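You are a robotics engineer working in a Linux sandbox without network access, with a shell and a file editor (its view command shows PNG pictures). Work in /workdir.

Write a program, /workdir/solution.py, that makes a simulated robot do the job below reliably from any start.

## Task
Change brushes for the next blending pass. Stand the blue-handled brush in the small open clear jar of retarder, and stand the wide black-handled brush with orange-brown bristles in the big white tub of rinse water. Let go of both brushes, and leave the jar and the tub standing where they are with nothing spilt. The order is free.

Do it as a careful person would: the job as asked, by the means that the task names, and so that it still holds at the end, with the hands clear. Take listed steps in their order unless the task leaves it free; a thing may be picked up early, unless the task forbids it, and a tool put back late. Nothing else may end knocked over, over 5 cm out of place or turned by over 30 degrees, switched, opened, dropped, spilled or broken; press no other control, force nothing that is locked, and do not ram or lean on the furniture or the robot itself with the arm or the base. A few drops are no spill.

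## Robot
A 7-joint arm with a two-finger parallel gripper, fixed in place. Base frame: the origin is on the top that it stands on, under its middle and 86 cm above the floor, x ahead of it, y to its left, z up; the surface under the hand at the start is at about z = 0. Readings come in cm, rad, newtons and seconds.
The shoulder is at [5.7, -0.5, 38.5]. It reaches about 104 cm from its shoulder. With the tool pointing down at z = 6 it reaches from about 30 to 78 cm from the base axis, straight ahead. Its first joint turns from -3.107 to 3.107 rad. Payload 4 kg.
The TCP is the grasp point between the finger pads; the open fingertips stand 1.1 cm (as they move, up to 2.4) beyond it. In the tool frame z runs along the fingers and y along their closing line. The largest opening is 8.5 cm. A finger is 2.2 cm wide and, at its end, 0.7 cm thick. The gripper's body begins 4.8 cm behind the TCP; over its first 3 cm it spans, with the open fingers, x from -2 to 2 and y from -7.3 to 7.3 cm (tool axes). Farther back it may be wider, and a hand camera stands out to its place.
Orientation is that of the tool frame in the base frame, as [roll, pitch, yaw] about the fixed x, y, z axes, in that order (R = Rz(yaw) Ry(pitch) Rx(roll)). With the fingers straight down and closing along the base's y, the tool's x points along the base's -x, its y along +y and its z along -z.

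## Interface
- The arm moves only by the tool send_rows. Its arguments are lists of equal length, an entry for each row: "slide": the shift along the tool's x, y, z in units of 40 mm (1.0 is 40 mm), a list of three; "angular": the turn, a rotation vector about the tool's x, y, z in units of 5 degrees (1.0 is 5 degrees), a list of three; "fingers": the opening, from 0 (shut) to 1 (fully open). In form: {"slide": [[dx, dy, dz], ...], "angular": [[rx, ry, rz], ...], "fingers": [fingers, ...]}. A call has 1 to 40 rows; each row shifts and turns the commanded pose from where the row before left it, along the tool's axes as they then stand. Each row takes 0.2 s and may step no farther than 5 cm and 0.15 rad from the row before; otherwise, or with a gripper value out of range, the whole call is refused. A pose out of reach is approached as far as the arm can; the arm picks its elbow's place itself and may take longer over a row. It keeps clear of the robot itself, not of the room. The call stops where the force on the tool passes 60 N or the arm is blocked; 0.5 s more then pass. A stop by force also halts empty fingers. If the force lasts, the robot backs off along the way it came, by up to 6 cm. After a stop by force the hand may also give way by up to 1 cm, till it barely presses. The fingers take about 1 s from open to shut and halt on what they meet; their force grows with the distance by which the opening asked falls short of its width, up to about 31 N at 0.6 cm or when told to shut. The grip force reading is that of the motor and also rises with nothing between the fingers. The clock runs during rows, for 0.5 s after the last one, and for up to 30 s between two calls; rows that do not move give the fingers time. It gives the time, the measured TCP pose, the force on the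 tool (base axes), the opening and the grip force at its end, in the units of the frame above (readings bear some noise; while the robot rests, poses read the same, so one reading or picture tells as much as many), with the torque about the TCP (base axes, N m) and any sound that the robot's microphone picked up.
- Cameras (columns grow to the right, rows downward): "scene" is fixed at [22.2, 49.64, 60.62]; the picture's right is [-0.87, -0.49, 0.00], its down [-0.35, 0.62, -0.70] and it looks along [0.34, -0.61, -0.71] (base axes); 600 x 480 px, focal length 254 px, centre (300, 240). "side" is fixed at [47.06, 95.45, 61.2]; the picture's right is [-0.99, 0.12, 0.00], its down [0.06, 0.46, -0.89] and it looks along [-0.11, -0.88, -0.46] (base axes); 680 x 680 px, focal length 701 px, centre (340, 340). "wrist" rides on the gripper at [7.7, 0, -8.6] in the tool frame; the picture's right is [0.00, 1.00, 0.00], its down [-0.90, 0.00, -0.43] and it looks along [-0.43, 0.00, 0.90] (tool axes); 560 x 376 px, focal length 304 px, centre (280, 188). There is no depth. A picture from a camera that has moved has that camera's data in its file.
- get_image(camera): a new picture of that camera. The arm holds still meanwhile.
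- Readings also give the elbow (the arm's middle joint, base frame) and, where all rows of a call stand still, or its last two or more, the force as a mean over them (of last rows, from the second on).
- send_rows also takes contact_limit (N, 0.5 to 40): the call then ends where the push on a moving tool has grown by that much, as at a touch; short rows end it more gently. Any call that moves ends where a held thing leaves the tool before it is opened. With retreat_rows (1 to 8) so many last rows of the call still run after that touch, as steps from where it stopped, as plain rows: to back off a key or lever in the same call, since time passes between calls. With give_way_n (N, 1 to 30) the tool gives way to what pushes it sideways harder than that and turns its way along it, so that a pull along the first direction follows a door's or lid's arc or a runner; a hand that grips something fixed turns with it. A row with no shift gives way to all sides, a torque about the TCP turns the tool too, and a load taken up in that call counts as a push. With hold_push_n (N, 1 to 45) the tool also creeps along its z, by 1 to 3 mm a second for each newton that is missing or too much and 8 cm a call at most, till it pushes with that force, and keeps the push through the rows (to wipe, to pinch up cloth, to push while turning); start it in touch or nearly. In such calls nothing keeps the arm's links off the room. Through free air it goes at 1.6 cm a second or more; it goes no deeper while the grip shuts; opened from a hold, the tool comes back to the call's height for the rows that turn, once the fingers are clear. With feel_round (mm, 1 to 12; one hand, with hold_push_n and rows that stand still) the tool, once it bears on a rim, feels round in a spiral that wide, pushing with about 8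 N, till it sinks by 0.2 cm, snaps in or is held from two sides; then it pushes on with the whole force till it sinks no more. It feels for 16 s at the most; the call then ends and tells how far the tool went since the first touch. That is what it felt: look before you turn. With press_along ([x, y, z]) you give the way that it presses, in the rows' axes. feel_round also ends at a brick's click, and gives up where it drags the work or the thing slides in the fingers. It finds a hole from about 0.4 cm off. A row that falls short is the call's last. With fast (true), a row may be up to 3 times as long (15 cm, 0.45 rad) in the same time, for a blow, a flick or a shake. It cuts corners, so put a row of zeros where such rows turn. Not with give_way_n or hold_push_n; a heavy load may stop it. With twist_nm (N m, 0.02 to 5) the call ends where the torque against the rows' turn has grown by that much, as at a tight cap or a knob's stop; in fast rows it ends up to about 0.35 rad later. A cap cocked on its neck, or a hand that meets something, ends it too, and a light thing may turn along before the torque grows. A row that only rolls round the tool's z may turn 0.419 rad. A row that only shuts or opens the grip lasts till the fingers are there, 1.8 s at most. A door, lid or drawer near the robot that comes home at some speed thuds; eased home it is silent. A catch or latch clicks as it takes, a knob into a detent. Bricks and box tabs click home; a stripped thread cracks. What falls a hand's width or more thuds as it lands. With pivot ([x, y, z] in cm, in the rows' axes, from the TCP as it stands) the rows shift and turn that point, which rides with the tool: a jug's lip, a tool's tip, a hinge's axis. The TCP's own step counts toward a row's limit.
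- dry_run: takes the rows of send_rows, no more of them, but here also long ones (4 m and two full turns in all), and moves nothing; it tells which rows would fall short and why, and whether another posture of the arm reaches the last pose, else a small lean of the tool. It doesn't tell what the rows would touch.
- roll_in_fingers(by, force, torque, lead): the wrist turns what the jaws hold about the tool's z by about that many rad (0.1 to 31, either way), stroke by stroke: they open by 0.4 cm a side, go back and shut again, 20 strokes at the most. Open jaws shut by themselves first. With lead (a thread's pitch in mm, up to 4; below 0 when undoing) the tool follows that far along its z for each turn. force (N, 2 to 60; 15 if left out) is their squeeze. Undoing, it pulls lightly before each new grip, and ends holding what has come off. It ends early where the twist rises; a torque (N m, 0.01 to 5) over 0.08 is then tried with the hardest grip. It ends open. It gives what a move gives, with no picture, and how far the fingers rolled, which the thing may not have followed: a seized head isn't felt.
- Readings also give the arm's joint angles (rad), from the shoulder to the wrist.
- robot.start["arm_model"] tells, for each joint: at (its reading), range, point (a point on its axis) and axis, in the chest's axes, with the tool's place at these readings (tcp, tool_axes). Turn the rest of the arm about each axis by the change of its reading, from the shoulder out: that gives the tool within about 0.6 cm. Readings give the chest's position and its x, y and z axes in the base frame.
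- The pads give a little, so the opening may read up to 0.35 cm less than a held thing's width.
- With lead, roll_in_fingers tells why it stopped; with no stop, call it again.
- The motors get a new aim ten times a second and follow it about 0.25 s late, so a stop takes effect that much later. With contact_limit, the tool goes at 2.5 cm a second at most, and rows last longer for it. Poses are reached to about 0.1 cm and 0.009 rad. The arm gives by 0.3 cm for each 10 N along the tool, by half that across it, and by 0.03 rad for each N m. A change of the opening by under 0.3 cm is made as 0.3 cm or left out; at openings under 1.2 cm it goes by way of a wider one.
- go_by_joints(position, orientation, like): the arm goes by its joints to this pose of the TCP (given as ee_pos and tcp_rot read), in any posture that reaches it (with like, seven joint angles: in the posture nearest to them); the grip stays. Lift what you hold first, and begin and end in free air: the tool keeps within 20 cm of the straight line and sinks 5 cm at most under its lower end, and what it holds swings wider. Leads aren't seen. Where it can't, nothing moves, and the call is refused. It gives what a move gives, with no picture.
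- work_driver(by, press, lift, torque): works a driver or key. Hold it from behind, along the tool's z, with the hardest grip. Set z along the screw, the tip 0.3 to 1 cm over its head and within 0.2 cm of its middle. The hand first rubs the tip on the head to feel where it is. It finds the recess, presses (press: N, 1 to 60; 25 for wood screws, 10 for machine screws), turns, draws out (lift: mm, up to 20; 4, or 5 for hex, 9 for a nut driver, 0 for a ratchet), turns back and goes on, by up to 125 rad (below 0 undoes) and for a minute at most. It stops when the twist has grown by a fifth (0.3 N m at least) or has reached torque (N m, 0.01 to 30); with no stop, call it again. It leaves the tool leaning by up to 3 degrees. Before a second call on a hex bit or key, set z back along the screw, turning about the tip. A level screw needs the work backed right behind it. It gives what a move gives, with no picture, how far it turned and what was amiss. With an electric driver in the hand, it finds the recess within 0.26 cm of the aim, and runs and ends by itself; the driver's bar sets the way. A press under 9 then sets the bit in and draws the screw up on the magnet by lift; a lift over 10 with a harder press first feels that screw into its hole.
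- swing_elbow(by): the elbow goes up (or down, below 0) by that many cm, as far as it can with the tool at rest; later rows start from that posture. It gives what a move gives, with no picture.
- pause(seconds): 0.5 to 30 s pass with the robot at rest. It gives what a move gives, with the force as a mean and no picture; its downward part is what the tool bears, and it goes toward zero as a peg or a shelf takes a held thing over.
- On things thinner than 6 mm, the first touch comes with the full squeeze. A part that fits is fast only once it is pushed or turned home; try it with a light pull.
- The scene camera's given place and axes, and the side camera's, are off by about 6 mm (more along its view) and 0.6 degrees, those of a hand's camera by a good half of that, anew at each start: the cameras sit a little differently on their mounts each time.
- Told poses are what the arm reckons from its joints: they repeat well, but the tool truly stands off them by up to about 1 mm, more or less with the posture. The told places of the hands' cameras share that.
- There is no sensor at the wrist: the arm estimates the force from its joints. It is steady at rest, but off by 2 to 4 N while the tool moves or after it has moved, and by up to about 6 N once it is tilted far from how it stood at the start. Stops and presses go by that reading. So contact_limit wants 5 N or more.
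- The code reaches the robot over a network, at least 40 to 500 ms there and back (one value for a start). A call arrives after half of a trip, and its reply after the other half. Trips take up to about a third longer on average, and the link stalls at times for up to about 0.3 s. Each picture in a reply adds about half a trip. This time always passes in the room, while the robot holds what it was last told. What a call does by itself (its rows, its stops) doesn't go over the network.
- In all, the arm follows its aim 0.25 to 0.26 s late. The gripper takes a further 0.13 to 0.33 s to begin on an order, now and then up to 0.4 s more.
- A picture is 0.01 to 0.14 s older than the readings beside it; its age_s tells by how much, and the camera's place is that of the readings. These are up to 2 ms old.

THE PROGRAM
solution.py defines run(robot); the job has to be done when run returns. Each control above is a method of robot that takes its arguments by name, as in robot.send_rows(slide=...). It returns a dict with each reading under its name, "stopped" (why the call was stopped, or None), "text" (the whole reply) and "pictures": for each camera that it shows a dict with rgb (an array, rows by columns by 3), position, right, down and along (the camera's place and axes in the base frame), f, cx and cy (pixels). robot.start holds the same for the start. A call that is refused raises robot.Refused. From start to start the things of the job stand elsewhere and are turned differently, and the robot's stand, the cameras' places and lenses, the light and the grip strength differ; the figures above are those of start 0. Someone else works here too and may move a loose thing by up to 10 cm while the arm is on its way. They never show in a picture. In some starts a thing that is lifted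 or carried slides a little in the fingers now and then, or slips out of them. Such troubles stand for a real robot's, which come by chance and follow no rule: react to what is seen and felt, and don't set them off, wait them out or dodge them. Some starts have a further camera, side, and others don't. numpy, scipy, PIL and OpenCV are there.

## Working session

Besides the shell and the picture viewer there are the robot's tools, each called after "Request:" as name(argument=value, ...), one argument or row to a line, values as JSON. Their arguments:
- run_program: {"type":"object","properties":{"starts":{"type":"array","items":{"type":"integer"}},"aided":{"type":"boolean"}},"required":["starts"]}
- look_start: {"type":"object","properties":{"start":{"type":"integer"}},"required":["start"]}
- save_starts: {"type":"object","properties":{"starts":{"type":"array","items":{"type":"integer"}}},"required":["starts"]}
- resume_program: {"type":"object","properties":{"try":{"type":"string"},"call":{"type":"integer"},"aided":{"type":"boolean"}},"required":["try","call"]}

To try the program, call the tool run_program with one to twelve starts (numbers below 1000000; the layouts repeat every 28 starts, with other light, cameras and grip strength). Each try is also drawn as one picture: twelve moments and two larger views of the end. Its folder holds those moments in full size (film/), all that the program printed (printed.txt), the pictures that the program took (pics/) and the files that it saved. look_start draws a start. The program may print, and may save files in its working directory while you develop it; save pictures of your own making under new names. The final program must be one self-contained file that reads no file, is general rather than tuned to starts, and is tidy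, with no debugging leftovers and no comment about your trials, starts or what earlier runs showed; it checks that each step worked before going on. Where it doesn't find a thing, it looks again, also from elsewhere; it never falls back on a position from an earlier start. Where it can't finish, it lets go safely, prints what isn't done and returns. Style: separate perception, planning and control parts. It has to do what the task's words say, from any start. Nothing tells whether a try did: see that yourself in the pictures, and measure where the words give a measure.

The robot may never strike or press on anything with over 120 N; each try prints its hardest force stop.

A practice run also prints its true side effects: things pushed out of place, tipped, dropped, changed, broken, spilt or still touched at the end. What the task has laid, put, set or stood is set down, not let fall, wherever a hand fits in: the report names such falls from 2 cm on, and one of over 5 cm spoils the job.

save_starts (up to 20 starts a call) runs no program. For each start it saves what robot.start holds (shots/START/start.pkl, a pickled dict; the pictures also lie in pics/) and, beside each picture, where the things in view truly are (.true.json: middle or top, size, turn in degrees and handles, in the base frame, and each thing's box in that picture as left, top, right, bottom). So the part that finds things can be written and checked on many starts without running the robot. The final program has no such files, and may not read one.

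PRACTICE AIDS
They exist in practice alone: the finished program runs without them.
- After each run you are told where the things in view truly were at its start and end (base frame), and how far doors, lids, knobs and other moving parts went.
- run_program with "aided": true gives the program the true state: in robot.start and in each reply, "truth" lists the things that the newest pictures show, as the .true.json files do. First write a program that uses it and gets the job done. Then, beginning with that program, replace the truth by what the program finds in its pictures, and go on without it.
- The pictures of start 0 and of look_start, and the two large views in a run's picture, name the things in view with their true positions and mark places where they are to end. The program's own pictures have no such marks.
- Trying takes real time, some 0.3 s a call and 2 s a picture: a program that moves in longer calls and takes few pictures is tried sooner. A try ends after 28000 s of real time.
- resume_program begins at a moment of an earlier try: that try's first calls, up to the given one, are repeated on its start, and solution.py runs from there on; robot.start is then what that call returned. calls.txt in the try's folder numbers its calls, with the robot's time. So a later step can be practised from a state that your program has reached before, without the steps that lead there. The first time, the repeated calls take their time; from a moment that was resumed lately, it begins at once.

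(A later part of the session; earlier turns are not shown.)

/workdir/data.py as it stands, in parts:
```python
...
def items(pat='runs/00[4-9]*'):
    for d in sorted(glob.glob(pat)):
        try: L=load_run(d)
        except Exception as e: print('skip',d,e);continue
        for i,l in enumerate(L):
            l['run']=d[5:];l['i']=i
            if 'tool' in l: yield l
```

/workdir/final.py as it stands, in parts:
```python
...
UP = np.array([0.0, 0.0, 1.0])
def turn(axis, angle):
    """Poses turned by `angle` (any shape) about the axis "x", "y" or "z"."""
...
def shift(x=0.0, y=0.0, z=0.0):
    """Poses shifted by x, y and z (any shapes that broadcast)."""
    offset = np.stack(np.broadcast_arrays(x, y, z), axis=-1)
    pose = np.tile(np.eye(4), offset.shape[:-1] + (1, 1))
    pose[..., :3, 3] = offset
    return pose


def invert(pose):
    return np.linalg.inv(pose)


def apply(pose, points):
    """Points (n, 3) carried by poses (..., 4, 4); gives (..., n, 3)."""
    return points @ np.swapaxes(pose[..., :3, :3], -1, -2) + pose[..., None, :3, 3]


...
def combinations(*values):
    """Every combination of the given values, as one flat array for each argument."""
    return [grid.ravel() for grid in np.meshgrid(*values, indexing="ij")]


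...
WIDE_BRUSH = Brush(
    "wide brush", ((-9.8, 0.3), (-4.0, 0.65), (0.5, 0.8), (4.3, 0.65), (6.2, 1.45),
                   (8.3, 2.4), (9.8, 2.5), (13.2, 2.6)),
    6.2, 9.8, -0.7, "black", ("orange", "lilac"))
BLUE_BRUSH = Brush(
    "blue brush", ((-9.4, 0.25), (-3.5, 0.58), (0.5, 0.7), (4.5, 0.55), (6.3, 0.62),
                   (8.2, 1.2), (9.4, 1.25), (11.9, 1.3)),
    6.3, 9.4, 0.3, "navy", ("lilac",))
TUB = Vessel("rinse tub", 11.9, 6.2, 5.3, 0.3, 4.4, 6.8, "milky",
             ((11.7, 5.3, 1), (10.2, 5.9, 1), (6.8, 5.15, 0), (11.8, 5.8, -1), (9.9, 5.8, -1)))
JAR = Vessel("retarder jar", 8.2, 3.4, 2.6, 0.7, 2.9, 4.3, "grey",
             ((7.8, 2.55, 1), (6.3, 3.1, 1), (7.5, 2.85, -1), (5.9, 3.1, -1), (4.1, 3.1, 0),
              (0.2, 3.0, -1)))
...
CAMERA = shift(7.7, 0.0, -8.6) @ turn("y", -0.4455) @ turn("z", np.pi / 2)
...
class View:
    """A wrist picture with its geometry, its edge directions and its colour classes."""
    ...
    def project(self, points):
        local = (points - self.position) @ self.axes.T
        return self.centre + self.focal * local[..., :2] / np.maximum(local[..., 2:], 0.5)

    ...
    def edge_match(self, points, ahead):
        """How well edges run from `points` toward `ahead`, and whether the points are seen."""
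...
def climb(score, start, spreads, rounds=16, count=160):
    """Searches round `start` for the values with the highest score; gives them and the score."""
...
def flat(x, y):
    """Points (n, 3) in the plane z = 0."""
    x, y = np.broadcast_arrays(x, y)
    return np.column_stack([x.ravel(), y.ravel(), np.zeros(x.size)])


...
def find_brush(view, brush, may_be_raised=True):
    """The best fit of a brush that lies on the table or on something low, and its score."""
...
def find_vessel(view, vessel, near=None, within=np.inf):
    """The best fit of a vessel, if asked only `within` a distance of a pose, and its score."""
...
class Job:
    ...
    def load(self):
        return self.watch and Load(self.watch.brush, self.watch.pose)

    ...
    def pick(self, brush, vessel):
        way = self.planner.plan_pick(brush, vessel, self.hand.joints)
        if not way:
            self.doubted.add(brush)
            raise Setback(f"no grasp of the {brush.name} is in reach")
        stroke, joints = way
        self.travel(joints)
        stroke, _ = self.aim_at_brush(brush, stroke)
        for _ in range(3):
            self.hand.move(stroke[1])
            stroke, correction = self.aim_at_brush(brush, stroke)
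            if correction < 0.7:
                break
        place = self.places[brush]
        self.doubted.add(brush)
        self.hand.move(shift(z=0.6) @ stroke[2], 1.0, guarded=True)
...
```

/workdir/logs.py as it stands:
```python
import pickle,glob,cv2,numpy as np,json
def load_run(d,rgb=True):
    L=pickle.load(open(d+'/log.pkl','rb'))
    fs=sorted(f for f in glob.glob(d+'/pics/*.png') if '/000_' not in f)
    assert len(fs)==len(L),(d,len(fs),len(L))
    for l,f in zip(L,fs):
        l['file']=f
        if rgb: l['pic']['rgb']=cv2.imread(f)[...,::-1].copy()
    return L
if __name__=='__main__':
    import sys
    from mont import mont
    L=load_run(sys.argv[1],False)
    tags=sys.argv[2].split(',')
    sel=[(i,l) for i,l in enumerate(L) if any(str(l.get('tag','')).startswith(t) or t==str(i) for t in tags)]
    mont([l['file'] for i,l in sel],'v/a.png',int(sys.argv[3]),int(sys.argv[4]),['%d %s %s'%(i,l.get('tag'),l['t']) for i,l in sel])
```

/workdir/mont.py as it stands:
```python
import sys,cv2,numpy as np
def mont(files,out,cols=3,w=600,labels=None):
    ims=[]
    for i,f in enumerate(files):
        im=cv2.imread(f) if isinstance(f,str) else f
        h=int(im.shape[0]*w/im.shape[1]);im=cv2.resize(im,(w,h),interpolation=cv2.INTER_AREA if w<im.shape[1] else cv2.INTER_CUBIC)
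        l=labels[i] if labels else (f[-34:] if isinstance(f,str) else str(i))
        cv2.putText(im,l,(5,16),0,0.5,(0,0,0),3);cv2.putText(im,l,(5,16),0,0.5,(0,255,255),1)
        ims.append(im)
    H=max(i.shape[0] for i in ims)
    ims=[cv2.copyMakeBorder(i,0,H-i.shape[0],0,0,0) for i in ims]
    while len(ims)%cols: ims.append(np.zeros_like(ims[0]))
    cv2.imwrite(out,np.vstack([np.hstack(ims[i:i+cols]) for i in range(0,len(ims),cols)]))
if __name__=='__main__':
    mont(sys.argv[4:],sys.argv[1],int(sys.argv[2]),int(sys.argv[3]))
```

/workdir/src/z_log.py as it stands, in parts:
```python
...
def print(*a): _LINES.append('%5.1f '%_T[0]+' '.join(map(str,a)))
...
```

View /workdir/v/a.png

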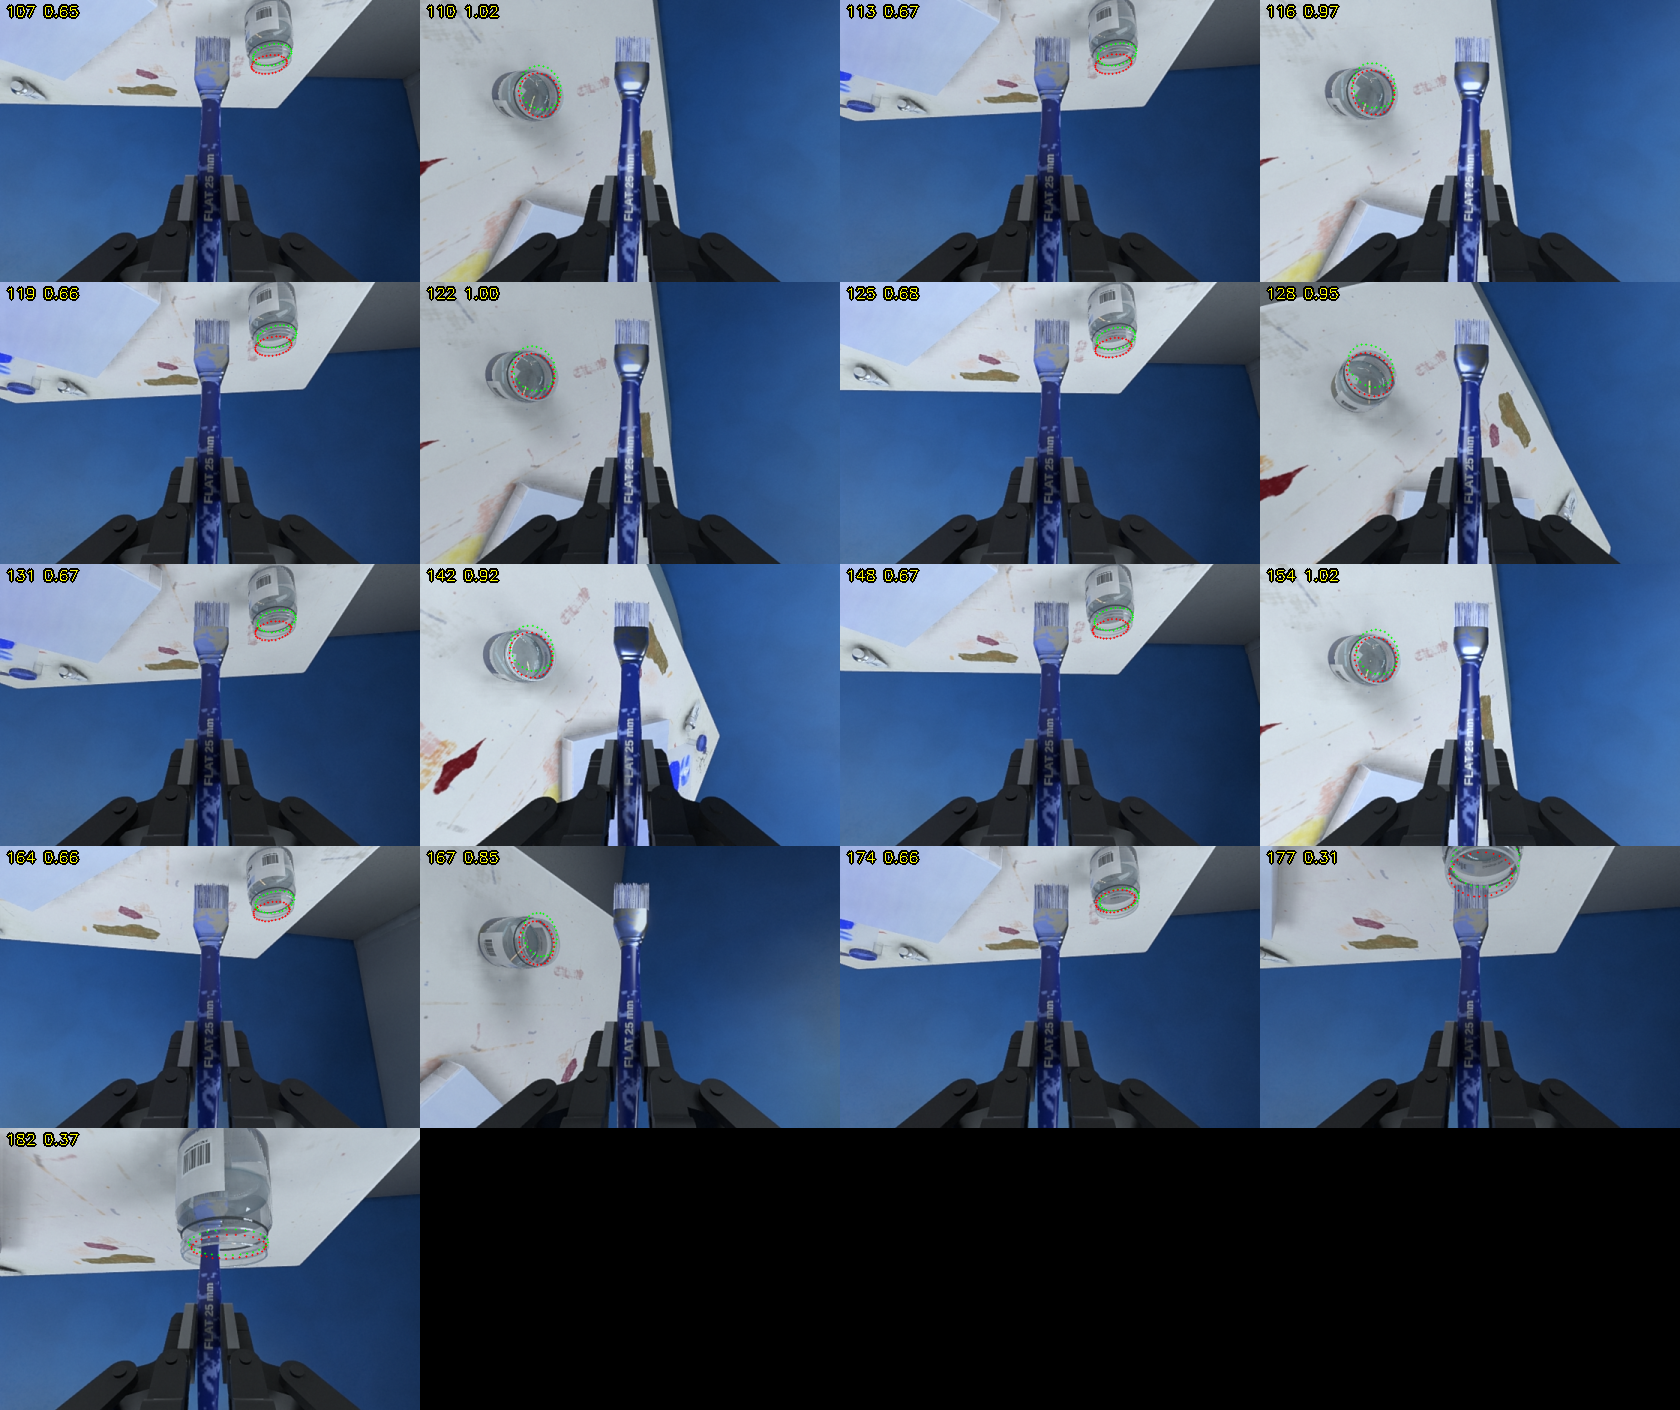

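```bash
cd /workdir && python3 - <<'EOF'
import cv2,numpy as np,json
from mont import mont
ims=[]
for f in ['runs/016_start209/pics/000_wrist.png','runs/016_start209/pics/008_wrist.png','runs/015_start120/pics/000_wrist.png','runs/016_start201/pics/000_wrist.png']:
    im=cv2.imread(f); print(im.shape, json.load(open(f[:-4]+'.json')))
    g=(255*(im/255.)**0.6).astype(np.uint8)
    ims.append(g[170:])
mont(ims,'v/a.png',1,1400,['209 start','209 survey','120 start','201 start'])
EOF
cat data.py | head -40
```

```text
(376, 560, 3) {'position': [27.08, 30.09, 47.58], 'right': [0.0012, 1.0, 0.0016], 'down': [0.9025, -0.0018, 0.4307], 'along': [0.4307, 0.0009, -0.9025], 'f': 303.7, 'cx': 280.0, 'cy': 188.0, 'age_s': 0.026}
(376, 560, 3) {'position': [58.04, -0.13, 55.97], 'right': [1.0, 0.0009, 0.0001], 'down': [0.0009, -1.0, -0.0036], 'along': [0.0001, 0.0036, -1.0], 'f': 303.7, 'cx': 280.0, 'cy': 188.0, 'age_s': 0.029}
(376, 560, 3) {'position': [22.13, 35.33, 49.66], 'right': [0.0003, 1.0, -0.0001], 'down': [0.903, -0.0003, 0.4295], 'along': [0.4295, -0.0003, -0.903], 'f': 303.7, 'cx': 280.0, 'cy': 188.0, 'age_s': 0.083}
(376, 560, 3) {'position': [30.11, 26.31, 52.54], 'right': [-0.0012, 1.0, 0.0028], 'down': [0.9032, -0.0001, 0.4292], 'along': [0.4292, 0.003, -0.9032], 'f': 303.7, 'cx': 280.0, 'cy': 188.0, 'age_s': 0.118}
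import glob,pickle,numpy as np
from logs import load_run
exec(open('src/a_head.py').read(),globals())
NAMES={WIDE_BRUSH:'wide flat brush',BLUE_BRUSH:'blue flat brush',TUB:'rinse water tub',JAR:'drying retarder jar'}
def true_pose(T,name):
    t=T[name];c=np.array(t['centre']);b=T.get(name+' bristles')
    if 'brush' not in name: return shift(*c[:2])
    if c[2]<0.8: return shift(*c)@turn('z',np.radians(t['yaw']))
    if b is None: return None
    x=np.array(b['pivot'])-c;x/=np.linalg.norm(x);y=np.array(b['axis']);y=y-x*(x@y);y/=np.linalg.norm(y)
    P=shift(*c);P[:3,:3]=np.stack([x,y,np.cross(x,y)],1);return P
def shots():
    from tab import truth
    for s in sorted(int(f.split('/')[1]) for f in glob.glob('shots/*')):
        d=pickle.load(open(f'shots/{s}/start.pkl','rb'));T=shift(*d['ee_pos']);T[:3,:3]=Rotation.from_euler('xyz',d['tcp_rot']).as_matrix()
        yield dict(pic=d['pictures']['wrist'],tool=T,opening=8.5,tag='shot',all=truth(s),truth=[],load=None,file=f'shots/{s}/pics/000_wrist.png',run=f'shot{s}',i=0)
def items(pat='runs/00[4-9]*'):
    for d in sorted(glob.glob(pat)):
        try: L=load_run(d)
        except Exception as e: print('skip',d,e);continue
        for i,l in enumerate(L):
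            l['run']=d[5:];l['i']=i
            if 'tool' in l: yield l
```

View /workdir/v/a.png

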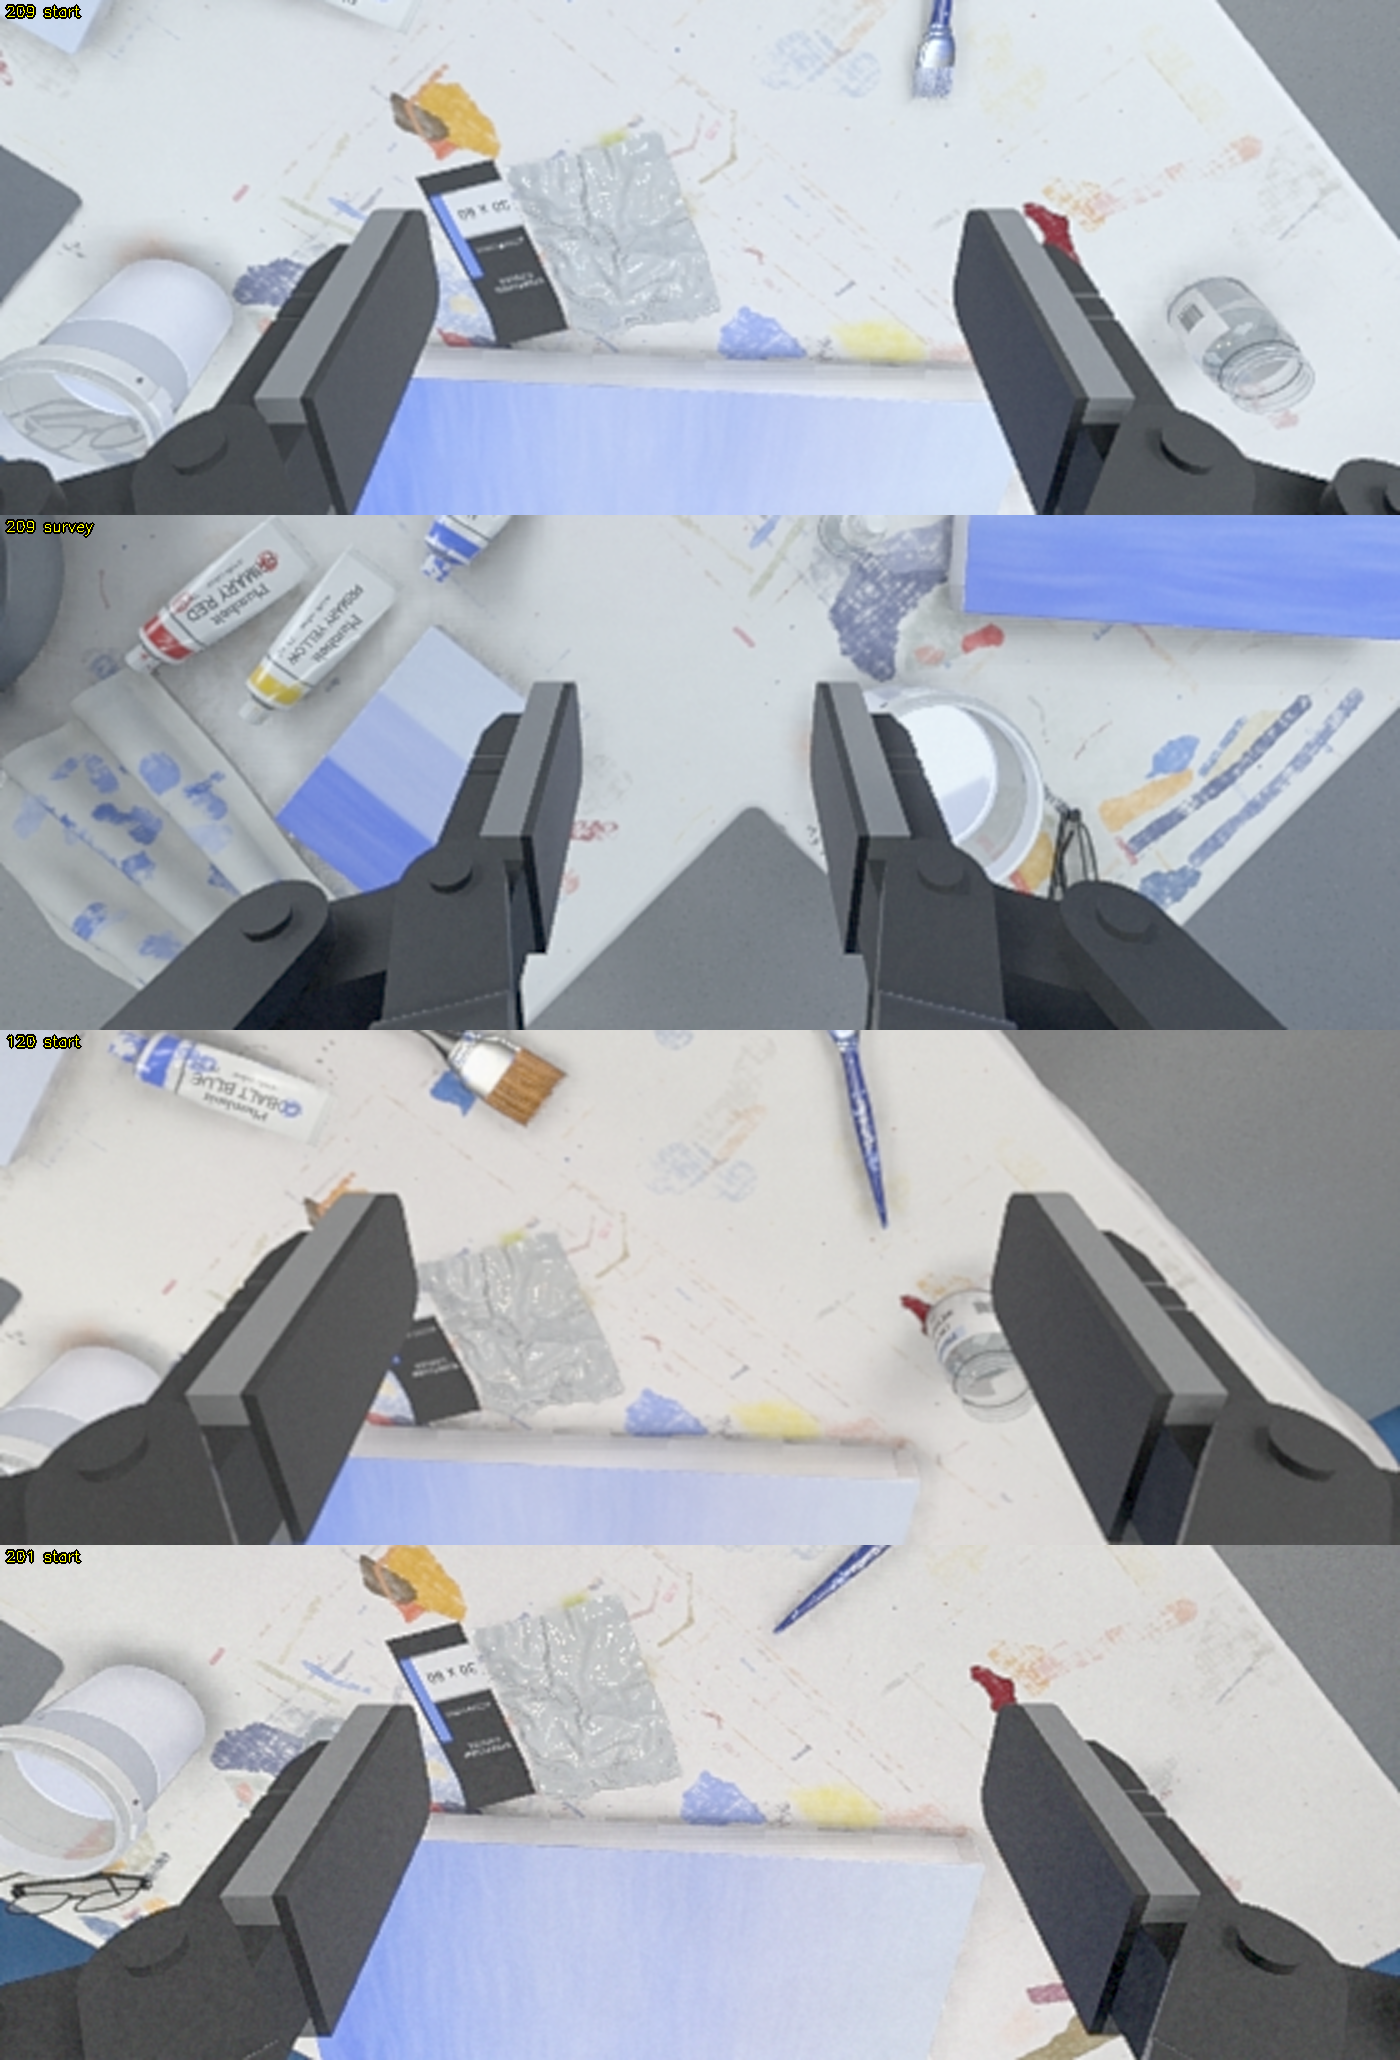

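```bash
cd /workdir && cp -r src src_v1 && cp solution.py solution_v1.py && cat > c1.py <<'EOF'
import pickle,glob,cv2,numpy as np
from final import *
from mont import mont
S=[]
for s in range(40):
    d=pickle.load(open(f'shots/{s}/start.pkl','rb'));T=shift(*d['ee_pos']);T[:3,:3]=Rotation.from_euler('xyz',d['tcp_rot']).as_matrix()
    p=d['pictures']['wrist'];C=shift(*p['position']);C[:3,:3]=np.array([p['right'],p['down'],p['along']]).T
    E=invert(CAMERA)@invert(T)@C
    S.append((d['opening'],p['f'],p['cx'],p['cy'],*E[:3,3],*np.degrees(Rotation.from_matrix(E[:3,:3]).as_rotvec()),*p['rgb'].shape))
S=np.array(S);print(S.mean(0).round(3),S.std(0).round(3),S.min(0).round(3),S.max(0).round(3),sep='\n')
ims=[]
for s in (0,1,2):
    d=pickle.load(open(f'shots/{s}/start.pkl','rb'));im=d['pictures']['wrist']['rgb'][...,::-1]
    g=(255*(im/255.)**0.6).astype(np.uint8)
    ims.append(cv2.resize(g[220:376,50:220],None,fx=4,fy=4,interpolation=cv2.INTER_CUBIC))
cv2.imwrite('v/a.png',np.hstack(ims))
EOF
python3 c1.py
```

```text
[ 8.515e+00  3.037e+02  2.800e+02  1.880e+02  7.000e-03  1.000e-03
  4.400e-02  4.600e-02  1.200e-02 -5.000e-03  3.760e+02  5.600e+02
  3.000e+00]
[0.01  0.    0.    0.    0.05  0.051 0.033 0.068 0.059 0.061 0.    0.
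 0.   ]
[ 8.500e+00  3.037e+02  2.800e+02  1.880e+02 -8.900e-02 -9.800e-02
 -2.400e-02 -9.700e-02 -1.610e-01 -1.340e-01  3.760e+02  5.600e+02
  3.000e+00]
[8.530e+00 3.037e+02 2.800e+02 1.880e+02 1.120e-01 7.700e-02 1.780e-01
 2.150e-01 1.000e-01 1.440e-01 3.760e+02 5.600e+02 3.000e+00]
```

View /workdir/v/a.png

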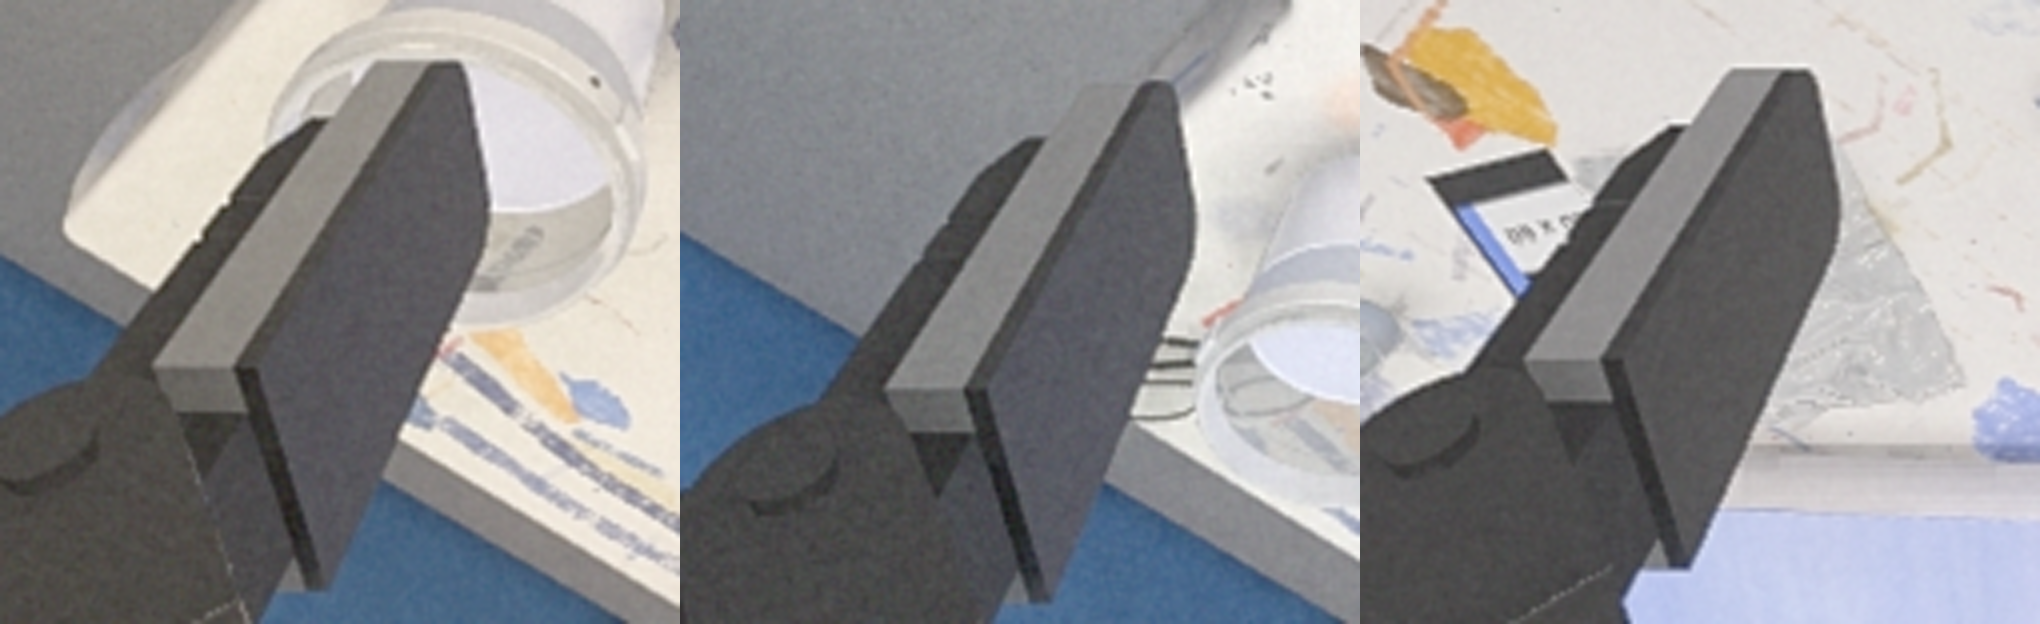

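```bash
cd /workdir && cat > c2.py <<'EOF'
import pickle,glob,cv2,json,numpy as np,sys
from final import *
from mont import mont
def start_view(s):
    d=pickle.load(open(f'shots/{s}/start.pkl','rb'))
    p=d['pictures']['wrist'];C=shift(*p['position']);C[:3,:3]=np.array([p['right'],p['down'],p['along']]).T
    v=View(p,C@invert(CAMERA),8.5);v.seen[:]=1;v.rgb=p['rgb'];return v
def edges(m):
    half,t1,t2,z0,z1,h,w=m
    return [((w,half+t1,z0+.1),(w,half+t1,z1-.3),12),((w,half+t2,z0+.1),(w,half+t2,z1-.1),12),
      ((w,half+.15,z1),(w,half+t2-.1,z1),4),((w-h,half+t1+.1,z0),(w-h,half+t2-.1,z0),4),
      ((w,half+t1+.1,z0),(w,half+t2-.1,z0),3),
      ((-w,half,z0+.2),(-w,half,z1-.5),6),((-.7,half,z1),(.7,half,z1),4)]
def pts(m):
    P=[];A=[]
    for a,b,n in edges(m):
        for s in (-1,1):
            p=np.linspace(a,b,n)*(1,s,1);P.append(p);A.append(p+0.05*(p[-1]-p[0]))
    return np.vstack(P),np.vstack(A)
SP=np.array([.35,.35,.35,.006,.006,.006])
def mounts(rows):
    M=shift(*rows[:,:3].T);M[:,:3,:3]=Rotation.from_rotvec(rows[:,3:]).as_matrix();return M
def sc(v,m,rows,prior=0.002):
    P,A=pts(m);T=v.tool@CAMERA@invert(mounts(rows))@invert(CAMERA)
    return v.edge_match(apply(T,P),apply(T,A))[0].mean(-1)-prior*np.square(rows/SP).sum(1)
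def fit(v,m,start=None):
    if start is None:
        rows=np.column_stack(combinations(np.arange(-1.2,1.21,.08),np.arange(-1.2,1.21,.08),np.arange(-1.8,1.81,.15),[0],[0],[0]))
        start=rows[sc(v,m,rows).argmax()]
    return climb(lambda r:sc(v,m,r),start,(.05,.05,.1,.003,.003,.005),14,150)
if __name__=='__main__':
    V=[start_view(s) for s in range(40)]
    m=np.array([4.25,.13,.7,-2.65,1.1,.35,1.1])
    F=[fit(v,m) for v in V]
    for it in range(4):
        R=np.array([f[0] for f in F]);print(it,m.round(3),'mean',R.mean(0).round(4),'sd',R.std(0).round(4),'score',np.percentile([f[1] for f in F],[0,10,50,100]).round(2))
        def g(rows): return np.array([np.mean([sc(v,np.r_[4.25,r,1.1],f[0][None])[0] for v,f in zip(V,F)]) for r in rows])
        r,_=climb(g,m[1:6],(.03,.03,.06,.04,.06),6,40);m=np.r_[4.25,r,1.1]
        F=[fit(v,m,f[0]) for v,f in zip(V,F)]
    ims=[]
    for v,f in list(zip(V,F))[:3]:
        g=cv2.resize((255*(v.rgb[...,::-1]/255.)**0.6).astype(np.uint8),None,fx=4,fy=4,interpolation=cv2.INTER_CUBIC)
        for q in v.project(apply(v.tool@CAMERA@invert(mounts(f[0][None])[0])@invert(CAMERA),pts(m)[0])): cv2.circle(g,tuple(int(round(4*x+1.5)) for x in q),2,(0,0,255),-1)
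        ims.append(g[880:,200:880])
    cv2.imwrite('v/a.png',np.hstack(ims))
EOF
time python3 c2.py
```

```text
0 [ 4.25  0.13  0.7  -2.65  1.1   0.35  1.1 ] mean [-0.0779  0.0253  0.0244 -0.0007 -0.     -0.0006] sd [0.1461 0.1816 0.3786 0.004  0.0029 0.0035] score [0.73 0.73 0.77 0.81]
1 [ 4.25   0.164  0.658 -2.623  1.023  0.424  1.1  ] mean [-0.0697  0.0485  0.02    0.0013 -0.0006 -0.0004] sd [0.1513 0.1796 0.3827 0.0047 0.0028 0.0037] score [0.81 0.81 0.84 0.89]
2 [ 4.25   0.164  0.658 -2.623  1.023  0.424  1.1  ] mean [-0.0703  0.0482  0.0201  0.0013 -0.0006 -0.0004] sd [0.1524 0.1798 0.3826 0.0047 0.0027 0.0038] score [0.81 0.81 0.84 0.89]
3 [ 4.25   0.164  0.658 -2.623  1.023  0.424  1.1  ] mean [-0.0704  0.0484  0.0201  0.0013 -0.0006 -0.0004] sd [0.152  0.1802 0.3827 0.0047 0.0028 0.0037] score [0.81 0.81 0.84 0.89]
real	0m35.184s
user	0m33.153s
sys	0m2.679s
```

View /workdir/v/a.png

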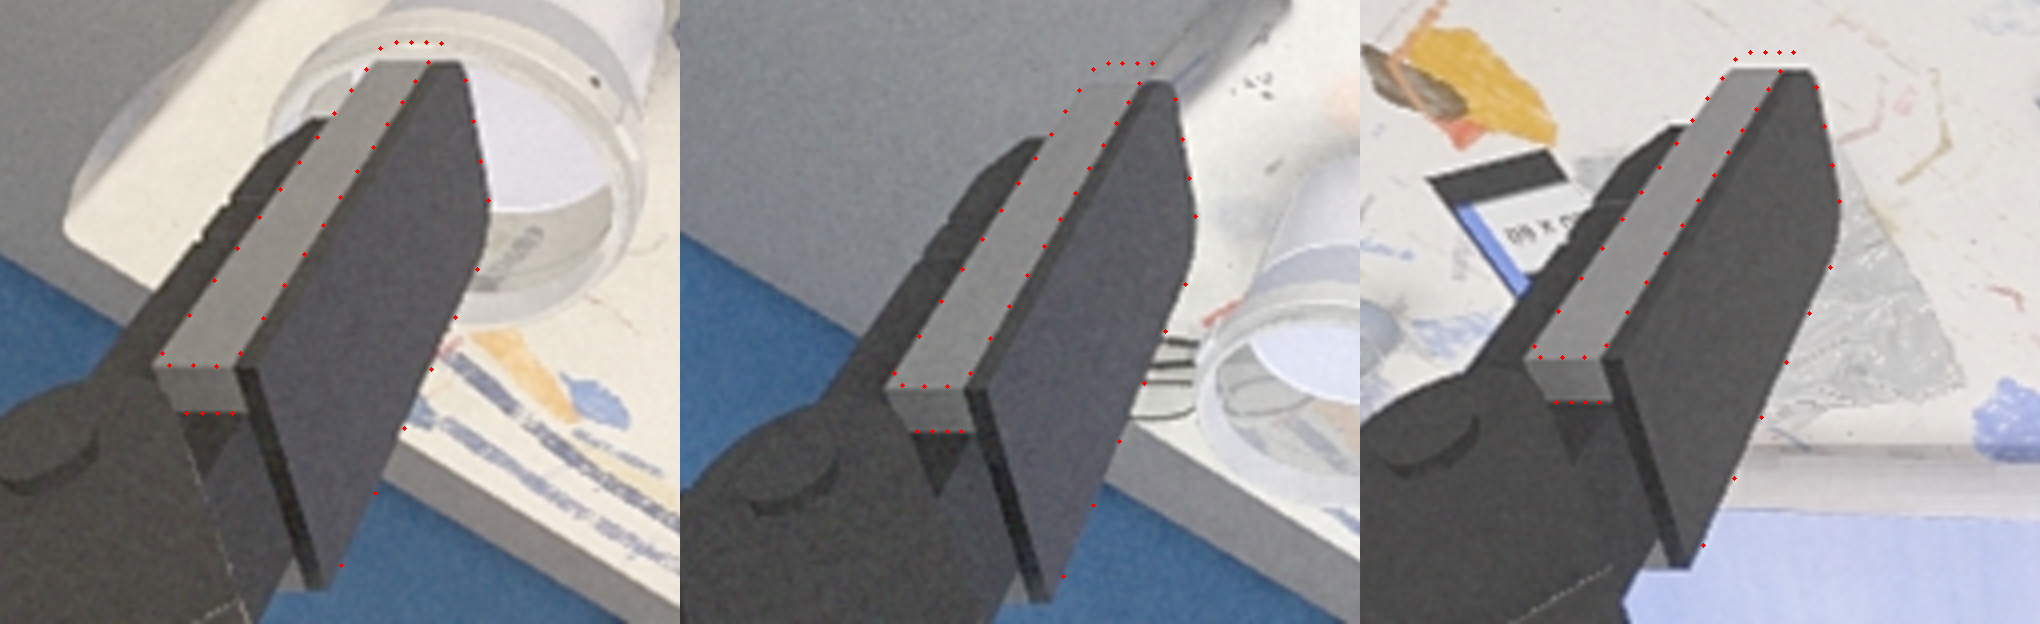

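```bash
cd /workdir && nproc && cat > c3.py <<'EOF'
import pickle,glob,cv2,json,numpy as np,sys
from multiprocessing import Pool
from final import *
from logs import load_run
from c2 import mounts,SP
NAMES={WIDE_BRUSH:'wide flat brush',BLUE_BRUSH:'blue flat brush',TUB:'rinse water tub',JAR:'drying retarder jar'}
def cam(p):
    C=shift(*p['position']);C[:3,:3]=np.array([p['right'],p['down'],p['along']]).T;return C
def obs(d):
    O=[]
    for i,l in enumerate(load_run(d)):
        if l.get('tag') not in('search','inspect','aim_at_brush') or l.get('load'): continue
        v=View(l['pic'],l['tool'],l['opening']);T={t['name']:t for t in l['truth'] or []}
        for th,n in NAMES.items():
            if n not in T: continue
            c=np.array(T[n]['centre'])
            if isinstance(th,Brush):
                if c[2]>0.7: continue
                P,s=find_brush(v,th,False)
                if s<0.75 or np.linalg.norm(P[:2,3]-c[:2])>1.6: continue
                Q=shift(*c)@turn('z',np.radians(T[n]['yaw']));pts=flat(np.array([0,4,10.]),0)
                O.append((cam(l['pic']),apply(P,pts),apply(Q,pts),th.name,l['tag'],i))
            else:
                if l['tag']=='aim_at_brush': continue
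                P,s=find_vessel(v,th,shift(*c[:2]),3)
                if s<0.85: continue
                h=th.height*.85*UP
                O.append((cam(l['pic']),(P[:3,3]+h)[None],(np.r_[c[:2],0]+h)[None],th.name,l['tag'],i))
    return O
def f(d):
    try: return d,obs(d)
    except Exception as e: print(d,repr(e));return d,[]
if __name__=='__main__':
    ds=sorted(glob.glob('runs/00[89]*')+glob.glob('runs/010*')+glob.glob('runs/01[45]*'))
    with Pool(4) as p: R=dict(p.map(f,ds))
    pickle.dump(R,open('v/obs.pkl','wb'));print(len(R),[len(o) for o in R.values()])
EOF
export OMP_NUM_THREADS=1 OPENBLAS_NUM_THREADS=1; time python3 c3.py
```

```text
2
43 [15, 19, 14, 16, 28, 16, 20, 18, 14, 27, 25, 19, 18, 24, 21, 17, 17, 28, 48, 26, 15, 21, 17, 18, 28, 31, 18, 31, 36, 17, 22, 14, 44, 25, 46, 51, 20, 24, 23, 25, 23, 19, 24]
real	4m9.161s
user	7m56.846s
sys	0m14.436s
```

```bash
cd /workdir && cat > c4.py <<'EOF'
import pickle,glob,cv2,json,numpy as np,sys
from scipy.optimize import least_squares
from final import *
from c2 import mounts,SP
R=pickle.load(open('v/obs.pkl','rb'))
def res(O,M):
    out=[]
    for C,P,Q,*_ in O:
        a=apply(invert(C),P);b=apply(invert(C@M),Q)
        out.append(((a[:,:2]/a[:,2:]-b[:,:2]/b[:,2:])*b[:,2:]).ravel()/np.sqrt(len(P)))
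    return np.concatenate(out)
def true_mount(O):
    return least_squares(lambda x:np.r_[res(O,mounts(x[None])[0])/0.1,x/SP],np.zeros(6),loss='soft_l1',x_scale=SP).x
def run_view(d):
    j=json.load(open(d+'/pics/000_wrist.json'));p=dict(j,rgb=cv2.imread(d+'/pics/000_wrist.png')[...,::-1].copy())
    C=shift(*p['position']);C[:3,:3]=np.array([p['right'],p['down'],p['along']]).T
    v=View(p,C@invert(CAMERA),8.5);v.seen[:]=1;v.rgb=p['rgb'];return v
def edges(m):
    t0,t1,t2,z0,z1,z2,h,w,w2,t3=m;half=4.25
    return [((w,half+t1,z0+.1),(w,half+t1,z2-.1),12),((w,half+t2,z0+.1),(w,half+t2,z2-.1),12),
      ((w,half+.15,z2),(w,half+t2-.1,z2),4),((w-h,half+t1+.1,z0),(w-h,half+t2-.1,z0),4),
      ((w,half+t1+.1,z0),(w,half+t2-.1,z0),3),
      ((-w2,half+t0,z0+.2),(-w2,half+t0,z1-.6),6),((-.6,half+t3,z1),(.6,half+t3,z1),4)]
def pts(m):
    P=[];A=[]
    for a,b,n in edges(m):
        for s in (-1,1):
            p=np.linspace(a,b,n)*(1,s,1);P.append(p);A.append(p+0.05*(p[-1]-p[0]))
    return np.vstack(P),np.vstack(A)
def sc(v,PA,rows,prior=0.002):
    T=v.tool@CAMERA@invert(mounts(rows))@invert(CAMERA)
    return v.edge_match(apply(T,PA[0]),apply(T,PA[1]))[0].mean(-1)-prior*np.square(rows/SP).sum(1)
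def fit(v,PA,start=None,prior=0.002):
    if start is None:
        rows=np.column_stack(combinations(np.arange(-1.2,1.21,.08),np.arange(-1.2,1.21,.08),np.arange(-1.8,1.81,.15),[0],[0],[0]))
        start=rows[sc(v,PA,rows).argmax()]
    return climb(lambda r:sc(v,PA,r,prior),start,(.05,.05,.1,.003,.003,.005),14,150)
def rms(X): return np.sqrt(np.mean([np.mean(np.clip(res(O,mounts(x[None])[0]),-1,1)**2) for O,x in zip(R.values(),X)]))
if __name__=='__main__':
    np.set_printoptions(suppress=True,linewidth=150)
    TM=np.array([true_mount(O) for O in R.values()]);print('true mean',TM.mean(0).round(4),'sd',TM.std(0).round(4))
    print('rms none %.3f true %.3f'%(rms(0*TM),rms(TM)))
    V=[run_view(d) for d in R]
    m=np.array([0.03,.164,.658,-2.62,1.02,.72,.42,1.1,1.1,0])
    F=[fit(v,pts(m)) for v in V]
    for it in range(4):
        X=np.array([f[0] for f in F]);print(it,m.round(3),'score',np.percentile([f[1] for f in F],[0,10,50,100]).round(2),'rms %.3f'%rms(X));print('   diff mean',(X-TM).mean(0).round(4),'sd',(X-TM).std(0).round(4))
        bias=(X-TM).mean(0)
        def g(rows): return np.array([np.mean([sc(v,PA,(f[0]-bias)[None],0)[0] for v,f in zip(V,F)]) for PA in map(pts,rows)])
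        m,_=climb(g,m,(.02,.02,.02,.04,.04,.04,.03,.03,.03,.02),12,60)
        F=[fit(v,pts(m),f[0]-bias) for v,f in zip(V,F)]
    pickle.dump((m,TM),open('v/pad.pkl','wb'))
    ims=[]
    for v,f in list(zip(V,F))[:3]:
        g=cv2.resize((255*(v.rgb[...,::-1]/255.)**0.6).astype(np.uint8),None,fx=4,fy=4,interpolation=cv2.INTER_CUBIC)
        for q in v.project(apply(v.tool@CAMERA@invert(mounts(f[0][None])[0])@invert(CAMERA),pts(m)[0])): cv2.circle(g,tuple(int(round(4*x+1.5)) for x in q),2,(0,0,255),-1)
        ims.append(g[880:,200:880])
    cv2.imwrite('v/a.png',np.hstack(ims))
EOF
export OMP_NUM_THREADS=1 OPENBLAS_NUM_THREADS=1; time python3 c4.py
```

```text
true mean [-0.0266  0.1298 -0.2179  0.0013 -0.0007 -0.0004] sd [0.1896 0.3173 0.357  0.0043 0.0055 0.0035]
rms none 0.195 true 0.097
0 [ 0.03   0.164  0.658 -2.62   1.02   0.72   0.42   1.1    1.1    0.   ] score [0.89 0.9  0.94 0.99] rms 0.127
   diff mean [ 0.0045 -0.0774  0.1535 -0.0017  0.0004 -0.0002] sd [0.1003 0.1535 0.1869 0.0029 0.004  0.0025]
1 [ 0.041  0.169  0.677 -2.771  1.017  0.596  0.405  1.091  1.134  0.055] score [0.88 0.9  0.94 0.99] rms 0.123
   diff mean [ 0.0051 -0.0075  0.0078 -0.0008  0.0004 -0.    ] sd [0.1026 0.1593 0.1883 0.0034 0.004  0.0027]
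2 [ 0.043  0.186  0.688 -2.756  1.036  0.62   0.41   1.073  1.118  0.058] score [0.88 0.9  0.94 0.99] rms 0.122
   diff mean [ 0.0033 -0.0031  0.0021 -0.0003  0.0005 -0.0001] sd [0.1001 0.1592 0.19   0.0034 0.004  0.0026]
3 [ 0.037  0.19   0.692 -2.752  1.027  0.623  0.411  1.068  1.108  0.058] score [0.88 0.9  0.93 0.99] rms 0.123
   diff mean [ 0.0043 -0.0068  0.0012 -0.0007  0.0005 -0.0001] sd [0.1001 0.157  0.1905 0.0033 0.004  0.0026]
real	0m37.796s
user	0m35.265s
sys	0m2.589s
```

```bash
cd /workdir && cat > c5.py <<'EOF'
from c4 import *
import collections
from c2 import start_view
np.set_printoptions(suppress=True,linewidth=150)
V=[run_view(d) for d in R]+[start_view(s) for s in range(28,40)]+[run_view(d) for d in sorted(glob.glob('runs/016*'))]
m=np.array([0.03,.164,.658,-2.62,1.02,.72,.42,1.1,1.1,0])
F=[fit(v,pts(m)) for v in V]
for it in range(3):
    X=np.array([f[0] for f in F]);bias=X.mean(0)
    def g(rows): return np.array([np.mean([sc(v,PA,(f[0]-bias)[None],0)[0] for v,f in zip(V,F)]) for PA in map(pts,rows)])
    m,_=climb(g,m,(.02,.02,.02,.04,.04,.04,.03,.03,.03,.02),12,60)
    F=[fit(v,pts(m),f[0]-bias) for v,f in zip(V,F)]
    X=np.array([f[0] for f in F]);print(m.round(3),X.mean(0).round(4),X.std(0).round(4),'rms %.3f'%rms(X),np.percentile([f[1] for f in F],[0,10,50,100]).round(2))
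print('016:',X[-12:].round(3),sep='\n')
for prior in (0.0005,0.002,0.008,0.03):
    X2=np.array([fit(v,pts(m),f[0],prior)[0] for v,f in zip(V[:43],F)]);print(prior,'rms %.3f'%rms(X2))
def err(X):
    G=collections.defaultdict(list)
    for O,x in zip(R.values(),X):
        M=mounts(x[None])[0]
        for C,P,Q,n,tag,i in O:
            C2=C@M;ray=apply(invert(C),P)@C2[:3,:3].T;P2=C2[:3,3]+ray*((P[:,2]-C2[2,3])/ray[:,2])[:,None]
            G[tag,n].append(np.linalg.norm((P2-Q)[0]))
    return G
A,B=err(0*X),err(X)
for k in sorted(A): print(k,len(A[k]),np.percentile(A[k],[50,90,100]).round(2),np.percentile(B[k],[50,90,100]).round(2))
EOF
export OMP_NUM_THREADS=1 OPENBLAS_NUM_THREADS=1; time python3 c5.py
```

```text
[ 0.018  0.173  0.672 -2.596  1.031  0.758  0.415  1.112  1.058 -0.018] [-0.0176  0.0009 -0.0018  0.0001 -0.0003  0.0001] [0.1575 0.2463 0.4125 0.0029 0.0028 0.0034] rms 0.126 [0.89 0.91 0.95 1.  ]
[ 0.018  0.177  0.677 -2.59   1.033  0.769  0.414  1.104  1.058 -0.017] [-0.0182  0.0026  0.0002  0.0002 -0.0002  0.0001] [0.1564 0.2478 0.4126 0.003  0.0028 0.0034] rms 0.127 [0.89 0.91 0.96 1.  ]
[ 0.018  0.18   0.68  -2.586  1.036  0.775  0.413  1.1    1.058 -0.015] [-0.0184  0.001  -0.0006  0.0001 -0.0002  0.    ] [0.1567 0.2484 0.4126 0.0031 0.0028 0.0033] rms 0.126 [0.89 0.91 0.95 1.  ]
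016:
[[ 0.236 -0.403 -0.15   0.004  0.    -0.004]
 [-0.12   0.3    0.628  0.001  0.002  0.001]
 [-0.031  0.19   0.274 -0.003  0.001  0.   ]
 [-0.144 -0.011  0.524 -0.005  0.002  0.001]
 [-0.261 -0.015 -0.009 -0.002 -0.004  0.004]
 [-0.157  0.184 -0.516 -0.001 -0.004  0.004]
 [-0.161  0.46  -0.03   0.004 -0.006 -0.   ]
 [-0.126 -0.181  0.353  0.     0.     0.002]
 [ 0.012 -0.121  0.042 -0.004  0.003  0.008]
 [ 0.078 -0.594 -0.256  0.001 -0.001  0.001]
 [ 0.173  0.361  0.169  0.007  0.003 -0.   ]
 [ 0.176 -0.574 -0.231 -0.003 -0.     0.   ]]
0.0005 rms 0.131
0.002 rms 0.126
0.008 rms 0.130
0.03 rms 0.135
('aim_at_brush', 'blue brush') 253 [0.33 0.73 1.01] [0.19 0.48 0.85]
('aim_at_brush', 'wide brush') 218 [0.39 0.67 1.55] [0.23 0.45 1.56]
('inspect', 'blue brush') 73 [0.35 0.57 0.84] [0.17 0.33 0.5 ]
('inspect', 'retarder jar') 59 [0.41 0.78 1.04] [0.28 0.45 0.59]
('inspect', 'rinse tub') 43 [0.32 0.56 0.71] [0.2  0.38 0.45]
('inspect', 'wide brush') 49 [0.36 0.49 0.59] [0.17 0.31 0.36]
('search', 'blue brush') 90 [0.39 0.59 0.8 ] [0.19 0.36 0.57]
('search', 'retarder jar') 51 [0.53 0.94 1.06] [0.39 0.63 0.97]
('search', 'rinse tub') 49 [0.45 0.86 1.11] [0.34 0.54 0.74]
('search', 'wide brush') 137 [0.41 0.73 1.36] [0.25 0.47 0.92]
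real	0m50.301s
user	0m46.683s
sys	0m4.261s
```

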